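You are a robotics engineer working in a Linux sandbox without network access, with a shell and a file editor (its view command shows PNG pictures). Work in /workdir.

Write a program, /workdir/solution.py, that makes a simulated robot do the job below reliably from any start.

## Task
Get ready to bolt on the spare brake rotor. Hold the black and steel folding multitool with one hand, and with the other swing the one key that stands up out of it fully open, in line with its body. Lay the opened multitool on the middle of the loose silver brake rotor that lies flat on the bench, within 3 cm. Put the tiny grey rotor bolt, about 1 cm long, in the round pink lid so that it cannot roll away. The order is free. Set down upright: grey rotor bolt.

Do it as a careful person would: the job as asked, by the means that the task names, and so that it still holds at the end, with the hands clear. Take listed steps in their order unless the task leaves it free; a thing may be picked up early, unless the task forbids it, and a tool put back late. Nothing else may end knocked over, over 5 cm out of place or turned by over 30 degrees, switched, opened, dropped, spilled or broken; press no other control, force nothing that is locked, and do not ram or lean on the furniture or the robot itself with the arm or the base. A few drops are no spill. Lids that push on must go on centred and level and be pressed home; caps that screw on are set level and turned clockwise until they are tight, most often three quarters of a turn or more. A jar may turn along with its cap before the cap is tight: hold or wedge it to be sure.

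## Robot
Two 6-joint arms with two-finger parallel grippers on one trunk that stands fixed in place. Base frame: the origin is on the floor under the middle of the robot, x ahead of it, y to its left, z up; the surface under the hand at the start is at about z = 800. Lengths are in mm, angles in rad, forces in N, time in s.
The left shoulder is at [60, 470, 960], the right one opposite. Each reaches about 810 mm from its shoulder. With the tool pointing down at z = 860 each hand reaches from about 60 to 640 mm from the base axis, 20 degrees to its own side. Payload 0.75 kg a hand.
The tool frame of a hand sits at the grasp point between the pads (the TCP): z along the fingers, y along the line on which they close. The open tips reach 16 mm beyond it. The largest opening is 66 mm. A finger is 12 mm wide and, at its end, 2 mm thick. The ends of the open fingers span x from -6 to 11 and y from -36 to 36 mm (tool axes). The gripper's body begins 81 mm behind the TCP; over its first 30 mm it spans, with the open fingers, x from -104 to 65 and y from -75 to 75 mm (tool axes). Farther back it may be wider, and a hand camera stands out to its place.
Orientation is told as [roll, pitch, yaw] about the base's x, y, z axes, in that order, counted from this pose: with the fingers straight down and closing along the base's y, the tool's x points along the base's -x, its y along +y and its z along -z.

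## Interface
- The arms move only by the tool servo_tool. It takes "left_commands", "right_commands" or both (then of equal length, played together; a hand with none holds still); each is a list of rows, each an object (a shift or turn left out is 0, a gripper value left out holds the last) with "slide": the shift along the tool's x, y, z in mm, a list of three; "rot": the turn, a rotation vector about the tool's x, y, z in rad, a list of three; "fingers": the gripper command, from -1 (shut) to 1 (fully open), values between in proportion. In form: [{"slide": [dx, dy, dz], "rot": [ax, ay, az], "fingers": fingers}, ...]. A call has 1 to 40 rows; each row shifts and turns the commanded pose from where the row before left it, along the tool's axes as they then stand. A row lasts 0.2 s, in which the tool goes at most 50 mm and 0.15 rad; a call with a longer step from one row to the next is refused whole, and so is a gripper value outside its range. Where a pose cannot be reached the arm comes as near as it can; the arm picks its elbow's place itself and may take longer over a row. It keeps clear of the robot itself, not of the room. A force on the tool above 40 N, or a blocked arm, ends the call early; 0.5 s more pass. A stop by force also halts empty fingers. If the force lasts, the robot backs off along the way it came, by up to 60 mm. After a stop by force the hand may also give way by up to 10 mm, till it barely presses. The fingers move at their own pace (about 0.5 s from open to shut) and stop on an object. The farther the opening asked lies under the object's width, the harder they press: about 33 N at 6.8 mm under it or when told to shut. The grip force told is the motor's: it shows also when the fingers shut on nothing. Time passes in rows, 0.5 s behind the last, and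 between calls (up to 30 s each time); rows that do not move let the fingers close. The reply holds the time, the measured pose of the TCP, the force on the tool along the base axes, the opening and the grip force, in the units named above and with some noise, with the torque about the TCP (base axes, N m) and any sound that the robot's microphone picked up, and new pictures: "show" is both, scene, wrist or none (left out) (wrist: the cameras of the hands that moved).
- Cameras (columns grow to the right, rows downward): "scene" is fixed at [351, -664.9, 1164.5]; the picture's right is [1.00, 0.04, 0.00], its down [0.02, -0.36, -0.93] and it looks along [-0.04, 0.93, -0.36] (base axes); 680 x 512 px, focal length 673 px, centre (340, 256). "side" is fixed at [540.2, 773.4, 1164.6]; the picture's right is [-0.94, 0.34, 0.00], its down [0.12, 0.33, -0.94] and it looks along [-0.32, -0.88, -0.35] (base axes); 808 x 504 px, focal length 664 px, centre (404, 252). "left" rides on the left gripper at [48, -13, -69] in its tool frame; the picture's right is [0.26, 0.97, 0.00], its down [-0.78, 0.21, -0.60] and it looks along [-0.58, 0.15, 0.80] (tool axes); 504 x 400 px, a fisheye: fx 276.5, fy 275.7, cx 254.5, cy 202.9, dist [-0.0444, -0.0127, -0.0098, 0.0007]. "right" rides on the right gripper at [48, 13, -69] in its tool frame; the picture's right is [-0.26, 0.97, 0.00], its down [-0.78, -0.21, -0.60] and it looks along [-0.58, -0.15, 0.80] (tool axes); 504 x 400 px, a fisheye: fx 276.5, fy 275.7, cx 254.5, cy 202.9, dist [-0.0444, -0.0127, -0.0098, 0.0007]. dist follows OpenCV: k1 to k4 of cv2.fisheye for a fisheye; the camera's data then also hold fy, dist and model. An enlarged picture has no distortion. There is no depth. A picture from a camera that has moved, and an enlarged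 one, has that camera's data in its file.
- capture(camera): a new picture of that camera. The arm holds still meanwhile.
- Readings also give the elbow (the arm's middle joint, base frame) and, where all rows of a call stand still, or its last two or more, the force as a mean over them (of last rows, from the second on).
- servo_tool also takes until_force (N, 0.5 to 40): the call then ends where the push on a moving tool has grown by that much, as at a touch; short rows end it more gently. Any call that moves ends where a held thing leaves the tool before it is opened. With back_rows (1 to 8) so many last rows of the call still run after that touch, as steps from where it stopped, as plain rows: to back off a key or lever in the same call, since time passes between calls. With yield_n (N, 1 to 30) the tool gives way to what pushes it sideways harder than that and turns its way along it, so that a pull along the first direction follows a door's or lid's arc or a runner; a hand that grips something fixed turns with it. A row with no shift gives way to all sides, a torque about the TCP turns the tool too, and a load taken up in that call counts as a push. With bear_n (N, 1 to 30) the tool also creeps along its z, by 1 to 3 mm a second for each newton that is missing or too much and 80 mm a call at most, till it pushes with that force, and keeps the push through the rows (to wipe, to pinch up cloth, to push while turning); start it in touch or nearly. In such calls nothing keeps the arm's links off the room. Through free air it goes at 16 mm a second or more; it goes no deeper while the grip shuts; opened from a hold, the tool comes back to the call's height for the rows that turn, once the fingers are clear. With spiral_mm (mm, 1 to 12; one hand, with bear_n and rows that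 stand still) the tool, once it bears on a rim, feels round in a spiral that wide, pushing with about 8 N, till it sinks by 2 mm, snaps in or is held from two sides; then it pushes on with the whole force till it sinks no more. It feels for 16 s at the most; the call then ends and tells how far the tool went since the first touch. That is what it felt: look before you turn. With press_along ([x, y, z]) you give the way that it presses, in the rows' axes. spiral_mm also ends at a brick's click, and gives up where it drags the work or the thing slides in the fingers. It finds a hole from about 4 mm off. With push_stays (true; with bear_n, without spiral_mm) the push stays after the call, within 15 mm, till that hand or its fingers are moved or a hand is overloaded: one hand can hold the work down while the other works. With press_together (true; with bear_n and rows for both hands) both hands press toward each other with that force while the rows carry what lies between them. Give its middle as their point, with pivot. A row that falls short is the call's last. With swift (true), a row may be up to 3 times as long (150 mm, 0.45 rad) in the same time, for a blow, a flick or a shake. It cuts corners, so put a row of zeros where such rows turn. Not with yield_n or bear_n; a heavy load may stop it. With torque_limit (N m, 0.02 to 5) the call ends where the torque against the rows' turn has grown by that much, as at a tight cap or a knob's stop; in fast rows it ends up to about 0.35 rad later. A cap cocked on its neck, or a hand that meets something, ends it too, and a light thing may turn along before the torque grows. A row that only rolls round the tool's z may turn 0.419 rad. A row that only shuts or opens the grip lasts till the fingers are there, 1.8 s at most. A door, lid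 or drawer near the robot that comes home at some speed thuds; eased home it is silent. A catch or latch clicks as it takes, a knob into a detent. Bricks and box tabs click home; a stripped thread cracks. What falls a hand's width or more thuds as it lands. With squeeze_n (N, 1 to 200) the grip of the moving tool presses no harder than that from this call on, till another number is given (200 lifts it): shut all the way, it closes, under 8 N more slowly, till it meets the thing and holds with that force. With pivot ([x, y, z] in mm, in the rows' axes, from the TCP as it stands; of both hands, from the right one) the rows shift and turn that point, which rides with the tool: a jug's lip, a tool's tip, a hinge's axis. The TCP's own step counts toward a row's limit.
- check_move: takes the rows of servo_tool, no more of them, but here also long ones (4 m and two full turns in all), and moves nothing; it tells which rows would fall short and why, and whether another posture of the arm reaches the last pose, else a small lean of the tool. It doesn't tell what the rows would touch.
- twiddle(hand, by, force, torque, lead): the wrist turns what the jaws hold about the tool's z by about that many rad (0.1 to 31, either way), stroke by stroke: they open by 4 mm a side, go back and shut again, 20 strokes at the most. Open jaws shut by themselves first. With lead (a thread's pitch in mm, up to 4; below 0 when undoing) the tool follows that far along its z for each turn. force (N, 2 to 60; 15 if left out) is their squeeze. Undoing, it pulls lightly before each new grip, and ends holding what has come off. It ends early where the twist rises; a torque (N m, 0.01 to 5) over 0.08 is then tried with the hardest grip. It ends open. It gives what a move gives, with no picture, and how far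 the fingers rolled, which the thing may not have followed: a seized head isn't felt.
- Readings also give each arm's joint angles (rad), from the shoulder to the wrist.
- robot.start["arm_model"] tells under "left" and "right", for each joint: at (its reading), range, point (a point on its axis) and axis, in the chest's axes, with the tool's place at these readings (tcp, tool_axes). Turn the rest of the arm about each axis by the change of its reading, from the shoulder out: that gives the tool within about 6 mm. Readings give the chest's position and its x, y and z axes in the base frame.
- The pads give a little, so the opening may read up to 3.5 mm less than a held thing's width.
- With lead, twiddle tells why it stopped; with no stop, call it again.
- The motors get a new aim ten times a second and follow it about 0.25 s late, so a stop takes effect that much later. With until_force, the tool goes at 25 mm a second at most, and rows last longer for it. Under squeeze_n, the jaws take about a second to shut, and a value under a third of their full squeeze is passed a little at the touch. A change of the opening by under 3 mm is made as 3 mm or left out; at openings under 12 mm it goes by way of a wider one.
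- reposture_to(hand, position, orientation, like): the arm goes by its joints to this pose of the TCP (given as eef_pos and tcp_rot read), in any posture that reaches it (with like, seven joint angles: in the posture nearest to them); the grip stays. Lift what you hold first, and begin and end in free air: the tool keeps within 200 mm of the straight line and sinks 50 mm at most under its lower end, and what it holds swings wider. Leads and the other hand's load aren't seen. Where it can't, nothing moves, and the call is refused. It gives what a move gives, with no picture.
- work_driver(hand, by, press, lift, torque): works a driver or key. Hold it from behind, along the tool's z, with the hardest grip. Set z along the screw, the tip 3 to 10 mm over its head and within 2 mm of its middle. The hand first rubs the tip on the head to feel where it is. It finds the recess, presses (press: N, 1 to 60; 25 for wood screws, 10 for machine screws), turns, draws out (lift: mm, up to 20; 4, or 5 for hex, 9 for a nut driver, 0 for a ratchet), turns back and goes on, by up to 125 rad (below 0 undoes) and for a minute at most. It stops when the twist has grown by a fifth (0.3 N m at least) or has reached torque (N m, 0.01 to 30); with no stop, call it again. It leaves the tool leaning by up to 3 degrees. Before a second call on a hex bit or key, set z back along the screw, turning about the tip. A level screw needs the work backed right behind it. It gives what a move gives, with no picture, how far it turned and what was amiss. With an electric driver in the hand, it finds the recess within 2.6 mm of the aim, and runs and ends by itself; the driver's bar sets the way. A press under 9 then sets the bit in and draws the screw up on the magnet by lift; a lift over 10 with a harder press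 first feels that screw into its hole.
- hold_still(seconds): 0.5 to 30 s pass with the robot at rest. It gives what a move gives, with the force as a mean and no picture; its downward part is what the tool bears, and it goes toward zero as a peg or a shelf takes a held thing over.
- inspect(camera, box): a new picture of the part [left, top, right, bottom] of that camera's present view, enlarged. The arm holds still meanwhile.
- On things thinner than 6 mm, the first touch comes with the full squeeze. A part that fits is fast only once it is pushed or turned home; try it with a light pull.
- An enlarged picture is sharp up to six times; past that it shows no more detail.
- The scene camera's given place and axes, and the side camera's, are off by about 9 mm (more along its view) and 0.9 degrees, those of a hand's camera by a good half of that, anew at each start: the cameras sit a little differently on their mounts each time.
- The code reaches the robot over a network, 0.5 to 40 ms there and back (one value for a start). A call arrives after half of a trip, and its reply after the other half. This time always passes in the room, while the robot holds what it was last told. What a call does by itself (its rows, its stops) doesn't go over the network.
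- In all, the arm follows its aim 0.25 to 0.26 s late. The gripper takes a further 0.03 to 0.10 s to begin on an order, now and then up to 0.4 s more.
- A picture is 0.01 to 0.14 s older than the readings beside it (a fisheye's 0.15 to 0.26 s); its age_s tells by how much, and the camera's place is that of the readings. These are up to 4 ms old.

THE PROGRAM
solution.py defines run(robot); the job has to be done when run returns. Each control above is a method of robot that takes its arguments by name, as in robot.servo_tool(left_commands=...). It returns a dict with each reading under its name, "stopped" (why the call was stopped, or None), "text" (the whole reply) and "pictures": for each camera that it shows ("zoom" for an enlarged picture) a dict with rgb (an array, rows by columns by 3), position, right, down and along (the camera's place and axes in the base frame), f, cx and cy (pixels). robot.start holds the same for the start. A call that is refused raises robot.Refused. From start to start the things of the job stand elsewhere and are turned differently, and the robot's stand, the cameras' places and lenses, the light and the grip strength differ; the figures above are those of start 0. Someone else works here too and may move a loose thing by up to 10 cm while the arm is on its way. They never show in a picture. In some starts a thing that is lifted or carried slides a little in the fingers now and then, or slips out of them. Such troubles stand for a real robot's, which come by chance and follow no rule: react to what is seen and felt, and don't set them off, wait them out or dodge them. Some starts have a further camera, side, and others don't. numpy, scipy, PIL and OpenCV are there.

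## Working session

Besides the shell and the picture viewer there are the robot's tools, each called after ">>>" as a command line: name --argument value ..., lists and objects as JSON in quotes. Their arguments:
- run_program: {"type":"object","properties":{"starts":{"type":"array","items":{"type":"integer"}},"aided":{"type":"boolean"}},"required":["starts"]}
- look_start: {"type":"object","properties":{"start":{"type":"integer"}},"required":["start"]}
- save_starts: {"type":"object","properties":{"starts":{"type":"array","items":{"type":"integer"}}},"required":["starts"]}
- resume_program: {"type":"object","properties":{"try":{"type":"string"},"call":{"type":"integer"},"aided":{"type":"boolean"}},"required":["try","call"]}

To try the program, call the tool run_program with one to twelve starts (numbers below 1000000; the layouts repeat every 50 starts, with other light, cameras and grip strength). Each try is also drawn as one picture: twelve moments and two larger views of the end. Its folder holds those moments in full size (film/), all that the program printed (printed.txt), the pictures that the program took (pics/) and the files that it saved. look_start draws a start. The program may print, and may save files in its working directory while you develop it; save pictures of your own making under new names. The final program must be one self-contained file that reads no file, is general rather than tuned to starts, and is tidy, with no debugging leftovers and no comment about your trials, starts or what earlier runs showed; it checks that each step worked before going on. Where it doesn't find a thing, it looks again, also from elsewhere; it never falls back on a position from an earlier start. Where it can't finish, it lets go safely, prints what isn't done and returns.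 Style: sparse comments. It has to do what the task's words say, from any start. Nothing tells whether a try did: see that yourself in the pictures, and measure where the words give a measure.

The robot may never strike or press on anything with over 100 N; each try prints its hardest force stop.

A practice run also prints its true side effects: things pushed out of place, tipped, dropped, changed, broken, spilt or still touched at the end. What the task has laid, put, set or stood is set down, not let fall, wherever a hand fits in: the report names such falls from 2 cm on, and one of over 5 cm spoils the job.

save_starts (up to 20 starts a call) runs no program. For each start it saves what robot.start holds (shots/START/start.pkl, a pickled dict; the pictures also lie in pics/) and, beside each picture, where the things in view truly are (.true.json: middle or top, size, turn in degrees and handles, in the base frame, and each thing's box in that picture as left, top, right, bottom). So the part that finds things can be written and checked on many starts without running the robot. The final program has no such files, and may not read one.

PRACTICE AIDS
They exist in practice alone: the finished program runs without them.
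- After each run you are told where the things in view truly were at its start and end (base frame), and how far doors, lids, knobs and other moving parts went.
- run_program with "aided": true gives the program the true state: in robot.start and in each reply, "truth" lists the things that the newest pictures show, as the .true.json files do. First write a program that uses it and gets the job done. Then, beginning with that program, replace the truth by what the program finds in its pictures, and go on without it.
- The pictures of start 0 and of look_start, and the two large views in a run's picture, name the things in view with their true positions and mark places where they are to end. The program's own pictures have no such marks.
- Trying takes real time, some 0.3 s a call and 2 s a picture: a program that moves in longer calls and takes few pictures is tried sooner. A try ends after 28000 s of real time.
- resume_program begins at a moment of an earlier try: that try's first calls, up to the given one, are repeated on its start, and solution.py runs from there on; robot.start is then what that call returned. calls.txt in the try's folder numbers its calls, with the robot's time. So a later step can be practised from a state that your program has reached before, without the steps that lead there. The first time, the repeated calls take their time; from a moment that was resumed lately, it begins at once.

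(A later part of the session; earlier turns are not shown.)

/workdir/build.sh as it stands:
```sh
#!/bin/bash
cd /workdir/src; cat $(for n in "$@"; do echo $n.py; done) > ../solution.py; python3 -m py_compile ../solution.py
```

```bash
cd /workdir && sed -n 290,560p src/d_job.py; cat src/z_spy.py; cat ev.sh lg.sh
```

```text
    def lower_load(self, arm):
        if arm.load and arm.width > 3:
            pose = arm.hand @ arm.held
            height = pose(arm.load.corners)[:, 2].min() - self.bench.floor(arm.load, pose.p)[1]
            if height > 2:
                arm.touch_down(arm.hand.moved(-height * UP))

    # ------------------------------------------------------------ the bolt

    def bolt_rests(self, arm, held):
        """Hand poses that stand the bolt in the lid, as (cost, pose)."""
        lid, axis = self.bench.known[LID].p, held.R[:, 2]
        tilt = np.clip(np.arctan2(-axis[0], -axis[2]), rad(-37), rad(45))
        roll = turn([np.clip(np.arcsin(axis[1]), -0.25, 0.25), 0, 0])
        point = lid - 22 * heading(arm.azimuth(lid)) + (2 + BOLT_FOOT) * UP
        for aside in rad(np.arange(-150, 151, 15)):
            axes = hand_axes(arm.azimuth(lid) + aside, tilt) @ roll.T
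            hand = Pose(point - axes @ held.p, axes)
            cost = max(self.bench.cost(arm, hand.moved(rise * UP), 26, [BOLT]) for rise in (0, 20))
            yield max(cost, (hand @ held).tilt / rad(10)) + 0.05 * abs(aside), hand

    def plan_bolt(self, arm, bolt):
        """The grip's yaw and tilt: one from which the bolt can be stood up, if there is one.
        A lying bolt is taken askew only where the arm cannot take it square."""
        if bolt.tilt < rad(40):
            yaws = [(arm.azimuth(bolt.p) + aside, 0) for aside in rad(np.arange(-90, 91, 15))]
            tilts = rad([25, 30, 35, 40, 45, 15, 5])
        else:
            yaws = [(bearing(bolt.R[:, 2]) + end + skew, 0.9 + 0.1 * abs(skew) if skew else 0)
                    for end in (0, np.pi) for skew in rad([0, 15, -15, 30, -30, 50, -50, 70, -70, 90])]
            tilts = rad([45, 38, 31, 20, 10, 0, -10, -20, -30, -36])
        plans = []
        for yaw, least in yaws:
            for tilt in tilts:
                grip = bolt_grip(bolt, yaw, tilt)
                cost = max(self.bench.cost(arm, arm.short_of(grip, d), 26, [BOLT]) for d in (0, 20, 50))
                plans.append((max(cost + 0.1 * abs(wrap(yaw - arm.azimuth(bolt.p))), least + 0.1 * cost), yaw, tilt, grip))
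        plans.sort(key=lambda plan: plan[0])
        if plans[0][0] > 1.25:
            raise Trouble("there is no way to take the bolt")
        rated = [(max(cost, min(c for c, _ in self.bolt_rests(arm, grip.inverse() @ bolt))), yaw, tilt)
                 for cost, yaw, tilt, grip in plans[:20]]
        cost, yaw, tilt = min(rated, key=lambda plan: plan[0])
        return (yaw, tilt) if cost < 1 else plans[0][1:3]

    def bolt_step(self, act):
        arm, bench = self.use(self.right), self.bench
        lid = bench.find(arm, LID)
        bolt = bench.find(arm, BOLT)
        done = bolt.tilt < rad(25) and apart(bolt.p, lid.p) < 55
        if done or not act:
            return done
        yaw, tilt = self.plan_bolt(arm, bolt)
        arm.travel(arm.short_of(bolt_grip(bolt, yaw, tilt), 90), 26)
        bolt = bench.follow_up(arm, BOLT, 20)
        yaw, tilt = self.plan_bolt(arm, bolt)
        bolt = self.close_in(arm, BOLT, lambda pose: bolt_grip(pose, yaw, tilt), 26, (50, 20))
        arm.feel_floor(bolt_grip(bolt, yaw, tilt, 0), bench.floor(BOLT, bolt.p)[1])
        bolt = bench.follow_up(arm, BOLT, 8)
        arm.go(bolt_grip(bolt, yaw, tilt), 8, within=FINE)
        self.take(arm, BOLT, bolt, 5, 14)
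        for _ in range(2):
            self.carry(arm, self.bolt_goal(arm, tilt))
            bench.follow_up(arm, LID, 110)
        self.put_down(arm, self.bolt_goal(arm, tilt))

    def bolt_goal(self, arm, tilt):
        """Upright in the lid; failing that, lying there with its head to the arm, so that the next grip can stand it."""
        cost, hand = min(self.bolt_rests(arm, arm.held), key=lambda rest: rest[0])
        if cost < 1.2:
            return hand
        lid = self.bench.known[LID].p
        hands = [Pose(lid + 6.5 * UP, hand_axes(yaw, tilt)) @ Pose(-arm.held.p) for yaw in rad(np.arange(0, 360, 10))]
        return min(hands, key=lambda hand: 5 * max(self.bench.cost(arm, hand, 26, [BOLT]), 0.8)
                   + (hand @ arm.held).R[:, 2] @ heading(arm.azimuth(lid)))

    # ------------------------------------------------------------ the multitool

    def work_cost(self, body):
        """How well both hands can work on a multitool that lies there."""
        outline = body(np.vstack([block(np.linspace(-38, 38, 7), (-21, 21), (-7,)), block((50, 62, 74, 86), (2, 14), (-7,))]))
        cost = self.bench.cost(self.left, body_grip(body), 56, [MULTITOOL], outline)
        for push, angle in ((key_cross, 70), (key_cross, 125), (key_fork, 125), (key_fork, 180)) if cost < 1.5 else ():
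            cost = max(cost, self.bench.cost(self.right, push(body, rad(angle)), FORK, [MULTITOOL]))
        return cost

    def work_places(self):
        """The best places for the two-handed work, as (cost, pose)."""
        places = [flat([x, y, BENCH + 7], -np.pi / 2) for x in np.arange(300, 561, 10) for y in np.arange(-100, 141, 15)]
        return sorted(((self.work_cost(place), place) for place in places), key=lambda rated: rated[0])[:50]

    def plan_shift(self, body, places):
        """The arm, grip and place that bring the body to one of these places, turned as near to it as they can."""
        grips = [(arm, along, end, aside, tilt) for arm in (self.left, self.right) for end, along in ((0, -12), (np.pi, 4))
                 for aside in rad([0, 10, -10, 20, -20, 28, -28]) for tilt in rad([40, 47, 25, 5])]
        costs = [self.bench.cost(arm, body_grip(body, along, end + aside, tilt), 58, [MULTITOOL]) + abs(aside)
                 for arm, along, end, aside, tilt in grips]
        if min(costs) > 1.7:
            raise Trouble("the multitool is out of reach")
        plans = []
        for k in np.argsort(costs)[:10]:
            arm, along, end, aside, tilt = grips[k]
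            for work, goal in places:
                twist = wrap(body.yaw - goal.yaw)
                for short in np.linspace(0, twist, 4, endpoint=False) if abs(twist) > 0.5 else [0]:
                    place = flat(goal.p, goal.yaw + short)
                    there = self.bench.cost(arm, body_grip(place, along, end, tilt), 50, [MULTITOOL])
                    rating = sum(max(cost, 0.25) ** 2 for cost in (costs[k], there, work)) + 0.4 * abs(short)
                    plans.append((rating + apart(place.p, body.p) / 2000, arm, (along, end + aside, tilt), place))
        return min(plans, key=lambda plan: plan[0])[1:]

    def take_body(self, arm, *grip):
        body = self.close_in(arm, MULTITOOL, lambda pose: body_grip(pose, *grip), 58, (110, 45, 15))
        arm.go(body_grip(body, *grip), 8, within=FINE)
        self.take(arm, MULTITOOL, body, 34, 50)

    def shift(self, body, places):
        """Moves the multitool to where both hands reach it."""
        arm, grip, place = self.plan_shift(body, places)
        self.take_body(self.use(arm), *grip)
        self.carry(arm, place @ arm.held.inverse())
        self.put_down(arm, self.level_goal(arm, place))

    def level_goal(self, arm, place):
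        """The hand's pose that lays the body at place, leaning no more than the housing allows."""
        hand = place @ arm.held.inverse()
        if hand(HOUSING)[:, 2].min() < BENCH + 12:
            hand = flat(place.p, place.yaw - (arm.hand @ arm.held).yaw) @ Pose(R=arm.hand.R) @ Pose(-arm.held.p)
        return hand.moved(max(0, place.p[2] - 7 - (hand @ arm.held)(MULTITOOL.corners)[:, 2].min()) * UP)

    def open_enough(self):
        """The least angle that counts as fully open; a little less for a key that many strokes got no farther."""
        return rad(max(178.4 - 0.5 * self.strokes, 174))

    def see_key(self, arm):
        """The key's angle, seen from its side, and from elsewhere too if it does not show well."""
        body, readings = self.bench.known[MULTITOOL], []
        views = [backed(Pose(body(HINGE), hand_axes(yaw, tilt)), 110) for tilt in (0.55, 0.75, 0.35)
                 for yaw in arm.azimuth(body.p) + rad([0, 15, -15, 30, -30, 45, -45])]
        views.sort(key=lambda hand: 2 * max(arm.strain(hand), 0.5)
                   - abs(unit((hand @ arm.mount).p - body(HINGE)) @ body.R[:, 1]))
        for _ in range(3):
            arm.travel(views[0])
            readings.append(self.bench.key(arm))
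            angle, clarity = strongest(readings)
            views = [hand for hand in views if norm(hand.p - views[0].p) > 35 and arm.strain(hand) < 1]
            if clarity > (0.65 if angle < rad(100) else 0.8) or not views:
                break
        if clarity < 0.55:
            raise Trouble("the key is not to be seen")
        return angle

    def stroke(self, body, push, angle, end, step):
        """Drives the key along its arc, as hard as its hinge asks, and follows the body where its holder yields."""
        arm, holder = self.right, self.left
        force = np.array([5.0, 0, 0])
        for _ in range(20):
            last, angle, before = angle, min(angle + step, end), holder.hand.p
            frame = body.R @ np.transpose([key_way(angle + np.pi / 2), key_way(angle), [0, 1, 0]])
            arm.follow([push(body, a) for a in np.linspace(last, angle, 4)[1:]], push=frame @ force)
            body = body.moved(holder.hand.p - before)
            behind = (push(body, angle).p - arm.hand.p) @ frame
            force = np.clip(force + 0.5 * behind, [0, -6, -6], [30, 6, 6])
            if last == end or (angle == end and behind[0] < 2) or norm(behind[1:]) > 14:
                break
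            if behind[0] > 8 and angle < end:
                angle -= step / 2
        arm.relax()
        self.bench.known[MULTITOOL] = body
        self.strokes += 1

    def swing_key(self):
        arm, holder, bench = self.right, self.left, self.bench
        for _ in range(7):
            arm.travel(key_cross(bench.known[MULTITOOL], rad(90)) @ Pose([25, 0, -70]), CROSS)
            angle, clarity = bench.key(arm)
            if clarity < 0.4:
                raise Trouble("the key is not to be seen")
            if angle > self.open_enough():
                break
            holder.follow([holder.hand] * 3, push=-14 * UP)
            if angle < rad(112):
                body = bench.follow_up(arm, MULTITOOL, 12)
                arm.go(backed(key_cross(body, angle, 6), 30), 12, within=4)
                arm.go(key_cross(body, angle, 6), 10, within=4)
                self.stroke(body, key_cross, angle, rad(130), rad(12))
            else:
                body = self.close_in(arm, MULTITOOL, lambda pose: key_fork(pose, angle, 4), FORK, (50, 12))
                arm.go(key_fork(body, angle, 2), 8, within=(1.3, 2, 2))
                self.stroke(body, key_fork, angle, rad(186), rad(9))
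            arm.go(backed(arm.hand, 25), 10, within=12)
            holder.relax()
        else:
            raise Trouble("the key does not open")
        arm.park()
        self.check_hold(holder)

    def rotor_place(self, arm):
        rotor = self.bench.known[ROTOR].p
        places = [flat(rotor + 9 * UP, arm.azimuth(rotor) + aside) @ Pose([-6, 0, 0]) for aside in rad(np.arange(-90, 91, 10))]
        return min(places, key=lambda place: 0.1 * abs(wrap(place.yaw - (arm.hand @ arm.held).yaw)) + max(0.3, self.bench.cost(
            arm, place @ arm.held.inverse(), 58, [MULTITOOL, ROTOR], place(HINGE + [[KEY_LENGTH, 0, -2]]))))

    def multitool_step(self, act):
        bench, left = self.bench, self.left
        near_left = MULTITOOL in bench.known and bench.known[MULTITOOL].p[1] > -20
        arm = self.use(left if near_left else self.right)
        bench.find(arm, MULTITOOL)
        opened = self.see_key(arm) > self.open_enough() - rad(1)
        body = bench.known[MULTITOOL]
        if opened and ROTOR in bench.known and apart(body.p, bench.known[ROTOR].p) < 60:
            rotor = bench.spot(arm, ROTOR, bench.known[ROTOR].p, 35)
            if rotor and apart(body.p, rotor.p) < 20:
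                return True
        if not act:
            return False
        places = self.work_places()
        cost = bench.cost(left, body_grip(body), 58, [MULTITOOL, ROTOR]) if opened else self.work_cost(body)
        if cost > np.clip(places[0][0] + 0.4, 0.8, 1.1):
            return self.shift(body, places)
        self.use(self.right)
        bench.find(self.use(left), ROTOR)
        self.take_body(left)
        if not opened:
            self.swing_key()
        for _ in range(2):
            self.carry(left, self.rotor_place(left) @ left.held.inverse())
            bench.spot(left, ROTOR, bench.known[ROTOR].p, 110)
        self.put_down(left, self.level_goal(left, self.rotor_place(left)))

    # ------------------------------------------------------------ all together

    def persist(self, step):
        """Repeats the step till it sees its goal met. Returns the rounds that it had to act, or the last trouble."""
        trouble = Trouble("it did not come out as it should")
        for rounds in range(ROUNDS + 1):
            try:
                if step(act=rounds < ROUNDS):
                    return rounds
            except Trouble as error:
                trouble = error
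                self.bench.troubles += 1
                self.recover()
        return trouble

    def run(self):
        steps = {"the bolt upright in the lid": self.bolt_step, "the opened multitool on the rotor": self.multitool_step}
        results = {}
        for turn_number, goal in enumerate(list(steps) * 3):
            results[goal] = self.persist(steps[goal])
            if turn_number and not (isinstance(results[goal], int) and results[goal]):
                break
        self.recover()
        for goal, result in results.items():
            if isinstance(result, Trouble):
                print(f"Not done: {goal}, because {result}.")


def run(robot):
    Job(robot).run()


# ---- development only
import pickle, time, traceback
np.set_printoptions(precision=1, suppress=True, linewidth=220)
TRUTH = {}; SEEN = {}
SPY = {'n': 0, 'last': None, 'views': [], 'fits': [], 'calls': [], 'moves': []}
NAMES = {'bolt': 'spare bolt', 'multitool': 'folding multitool', 'pink lid': 'pink tub lid', 'brake rotor': 'slotted brake rotor'}
def log(*a):
    print(*a, file=open('log.txt', 'a'))
class Spy:
    def __init__(s, robot):
        s.r = robot; s.start = robot.start; s.Refused = robot.Refused; s.note(robot.start)
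    def note(s, r):
        for t in r.get('truth') or []:
            o = SEEN.get(t['name'])
            if t['name'] in ('spare bolt', 'pink tub lid', 'slotted brake rotor') and (o is None or norm(np.subtract(o['centre'], t['centre'])) > 2.5):
                if o and not (t['name'] == 'spare bolt' and t['centre'][2] > 812): log('MOVED', t['name'], o['centre'], t['centre'], t['tilt'])
                SEEN[t['name']] = t
            TRUTH[t['name']] = t
        if 'left_eef_pos' in r: SPY['last'] = r
    def __getattr__(s, k):
        f = getattr(s.r, k)
        def g(**kw):
            t0 = time.time(); r = f(**kw); SPY['n'] += 1; SPY['calls'].append((k, t0, time.time() - t0, r.get('time_s'), len(kw.get('left_commands') or kw.get('right_commands') or [])))
            s.note(r)
            extra = [l for l in r['text'].split('\n') if l and not l.startswith(('left_', 'right_', 'chest', 'time_s', 'left joints', 'right joints', 'truth', 'stops so far'))]
            if k not in ('inspect', 'capture') and extra: log('      TEXT', str(extra)[:600])
            return r
        return g
def hook(owner, name):
    old = getattr(owner, name) if owner else globals()[name]
    def deco(f):
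        def new(*a, **k): return f(old, *a, **k)
        if owner: setattr(owner, name, new)
        else: globals()[name] = new
    return deco
def tr(name):
    t = TRUTH.get(NAMES.get(name, name))
    if not t: return ''
    return f"true {t['centre']} yaw {t['yaw']} tilt {t['tilt']}" + (f" key {TRUTH['star key']['now']}" if name == 'multitool' and 'star key' in TRUTH else '')
@hook(Arm, 'send')
def _(old, self, aims, opening=None):
    q0 = self.q; j0 = SPY['last'][self.name + '_joint angles']
    try: old(self, aims, opening)
    finally:
        SPY['moves'].append(dict(n=SPY['n'], arm=self.name, q0=q0, j0=j0, aims=np.array([self.joints(a) for a in aims]), q=self.q, j=SPY['last'][self.name + '_joint angles'], F=SPY['last'][self.name + '_contact_force'], M=SPY['last'][self.name + '_moment'], lags=self.lags.copy(), load=bool(self.load), kind=SPY.pop('kind', None)))
        r = SPY['last']; g = getattr(self, 'goal', None)
        log(f"    #{SPY['n']} {self.name[0]} t{r['time_s']:.0f} n{len(aims)} at", self.hand.p, 'err', (self.hand.p - g.p) @ g.R if g else '', 'F', np.round(r[self.name + '_contact_force']).astype(int), 'w', self.width)
@hook(Arm, 'follow')
def _(old, self, hands, *a, **k):
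    self.goal = hands[-1]; SPY['kind'] = 'push' if k.get('push') is not None else 'trim' if k.get('trim') else 'go'
    return old(self, hands, *a, **k)
@hook(Arm, 'look')
def _(old, self, *a):
    v = old(self, *a)
    v.id = len(SPY['views']); V_LAST[0] = v
    SPY['views'].append(dict(n=SPY['n'], arm=self.name, jpg=cv2.imencode('.jpg', v.rgb, [1, 97])[1], cam=(v.camera.p, v.camera.R), f=v.f, centre=v.centre, dist=v.dist, hand=(self.hand.p, self.hand.R), tcp=(self.tcp.p, self.tcp.R), q=SPY['last'][self.name + '_joint angles'], w=self.width, truth={k: TRUTH.get(k) for k in [*NAMES.values(), 'star key']}, fits=[], keys=[], searches=[]))
    return v
def nm(parts): return ([t.name for t in (LID, ROTOR, MULTITOOL, BOLT) if t.parts is parts] + ['fingers'])[0]
@hook(None, 'fit')
def _(old, view, parts, pose, freedom, slack, hidden=(), ground=WOOD):
    p, s = old(view, parts, pose, freedom, slack, hidden, ground)
    if hasattr(view, 'id'):
        SPY['views'][view.id]['fits'].append((nm(parts), (pose.p, pose.R), (p.p, p.R), s, ground))
        SPY['fits'].append(round(float(s), 2))
    return p, s
@hook(Bench, 'settle')
def _(old, self, view, thing, rest, *a):
    SPY['fits'] = []
    p, s = old(self, view, thing, rest, *a)
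    SPY['views'][view.id]['fits'].append((thing.name, (rest.p, rest.R), (p.p, p.R), s, a[-1]))
    log(f"   fit v{view.id} {thing.name} {s:.2f} by", p.p - rest.p, 'to', p.p, f'yaw {np.degrees(p.yaw):.0f} tilt {np.degrees(p.tilt):.1f}', SPY['fits'][:-1] and SPY['fits'])
    return p, s
@hook(None, 'search')
def _(old, view, parts, rests, centre, radius, *a, **k):
    t = time.process_time(); f = old(view, parts, rests, centre, radius, *a, **k)
    if hasattr(view, 'id'):
        SPY['views'][view.id]['searches'].append((nm(parts), centre, radius))
        log(f'   search v{view.id} {nm(parts)} r{radius} {time.process_time() - t:.1f}s', [round(float(s), 2) for s, _ in f])
    return f
@hook(None, 'key_angle')
def _(old, view, body, *a):
    r = old(view, body, *a); SPY['views'][view.id]['keys'].append(((body.p, body.R), r))
    if len(SPY['views'][view.id]['fits']) == 0: log(f'   key v{view.id} {np.degrees(r[0]):.0f} clarity {r[1]:.2f} body yaw {np.degrees(body.yaw):.0f}', tr('multitool'))
    return r
@hook(Bench, 'spot')
def _(old, self, arm, thing, *a):
    p = old(self, arm, thing, *a)
    log('  SPOT', arm.name, thing.name, (p.p, round(np.degrees(p.yaw)), round(np.degrees(p.tilt))) if p else None, tr(thing.name), 'err', np.degrees(arm.errors[1:6]), arm.errors[9:], 'lag', np.round(arm.lags[:, :3].T.ravel() * 1000).astype(int))
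    return p
def traced(owner, name):
    @hook(owner, name)
    def _(old, self, *a, **k):
        log(name.upper(), f"#{SPY['n']} t{SPY['last']['time_s']:.0f}", *[getattr(x, '__name__', None) or getattr(x, 'name', x.p if isinstance(x, Pose) else round(x, 2) if isinstance(x, float) else '') for x in a])
        try: r = old(self, *a, **k)
        except Trouble as e:
            if name.endswith('_step'): log('TROUBLE', e)
            raise
        if name.startswith('plan') or name.endswith('_step'): log(' ->', name, [x.name if hasattr(x, 'name') else (x.p, round(np.degrees(x.yaw))) if isinstance(x, Pose) else np.round(x, 2).tolist() for x in r] if isinstance(r, (tuple, list)) else r)
        return r
for n in 'bolt_step multitool_step plan_bolt plan_shift take carry put_down recover shift stroke swing_key'.split(): traced(Job, n)
for n in 'find key'.split(): traced(Bench, n)
for n in 'feel_floor'.split(): traced(Arm, n)
@hook(Arm, 'find_own_tips')
def _(old, self, *a):
    SPY['fits'] = []; old(self, *a); log('  TIPS', self.name, SPY['fits'], self.mount.p)
@hook(Job, 'check_hold')
def _(old, self, arm):
    SPY['fits'] = []; old(self, arm); p = arm.hand @ arm.held
    f = max(SPY['views'][-1]['fits'], key=lambda f: f[3]); SPY['views'][-1]['fits'].append(f); c = Pose(*f[1]).inverse() @ Pose(*f[2])
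    log('  HELD', f"v{len(SPY['views']) - 1}", SPY['fits'], 'change', c.p, np.degrees(turn_of(c.R)), arm.held.p, 'at', p.p, round(np.degrees(p.yaw)), round(np.degrees(p.tilt), 1), tr(arm.load.name))
@hook(Arm, 'follow')
def _(old, self, hands, *a, **k):
    old(self, hands, *a, **k)
    if k.get('push') is not None and self.name == 'right' and self.other.load and norm(k['push']) > 0:
        log(f"  STEP behind", (hands[-1].p - self.hand.p), 'push', k['push'], tr('multitool'), 'Fl', np.round(SPY['last']['left_contact_force']).astype(int))
V_LAST = [None]
@hook(None, 'run')
def _(old, robot):
    try: old(Spy(robot))
    except SystemExit: print('gave up')
    except Exception: log(traceback.format_exc()); raise
    finally: pickle.dump(SPY['views'], open('views.pkl', 'wb')); pickle.dump((SPY['calls'], SPY['moves']), open('moves.pkl', 'wb'))
@hook(Job, 'recover')
def _(old, self):
    SPY['rec'] = SPY.get('rec', 0) + 1
    if SPY['rec'] > 7: log('GIVING UP'); raise SystemExit
    old(self)
#!/bin/bash
# ev.sh RUN START: events only
./lg.sh $1 $2 | grep -v -e search -e '^ #' -e ' fit' -e '^FIND' -e '^KEY' -e '^PLAN' | sed 's/ err \[.*//; s/(//g; s/)//g; s/\. / /g; s/\.\]/]/g; s/ tilt 0//; s/SPOT //' | cut -c1-170
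#!/bin/bash
# lg.sh RUN[_startS]: compact log
f=$(ls /workdir/runs/$(printf %03d ${1%%_*})_start${2:-*}/log.txt)
cat $f | sed 's/array//g; s/np.float64//g; s/  */ /g; s/\[ /[/g; s/\.0\b//g' | cut -c1-200
```

```bash
cd /workdir && ./build.sh a_geom b_view c_arm d_job z_spy && wc -l solution.py && cp -r src src_bak27
```

```text
1326 solution.py
```

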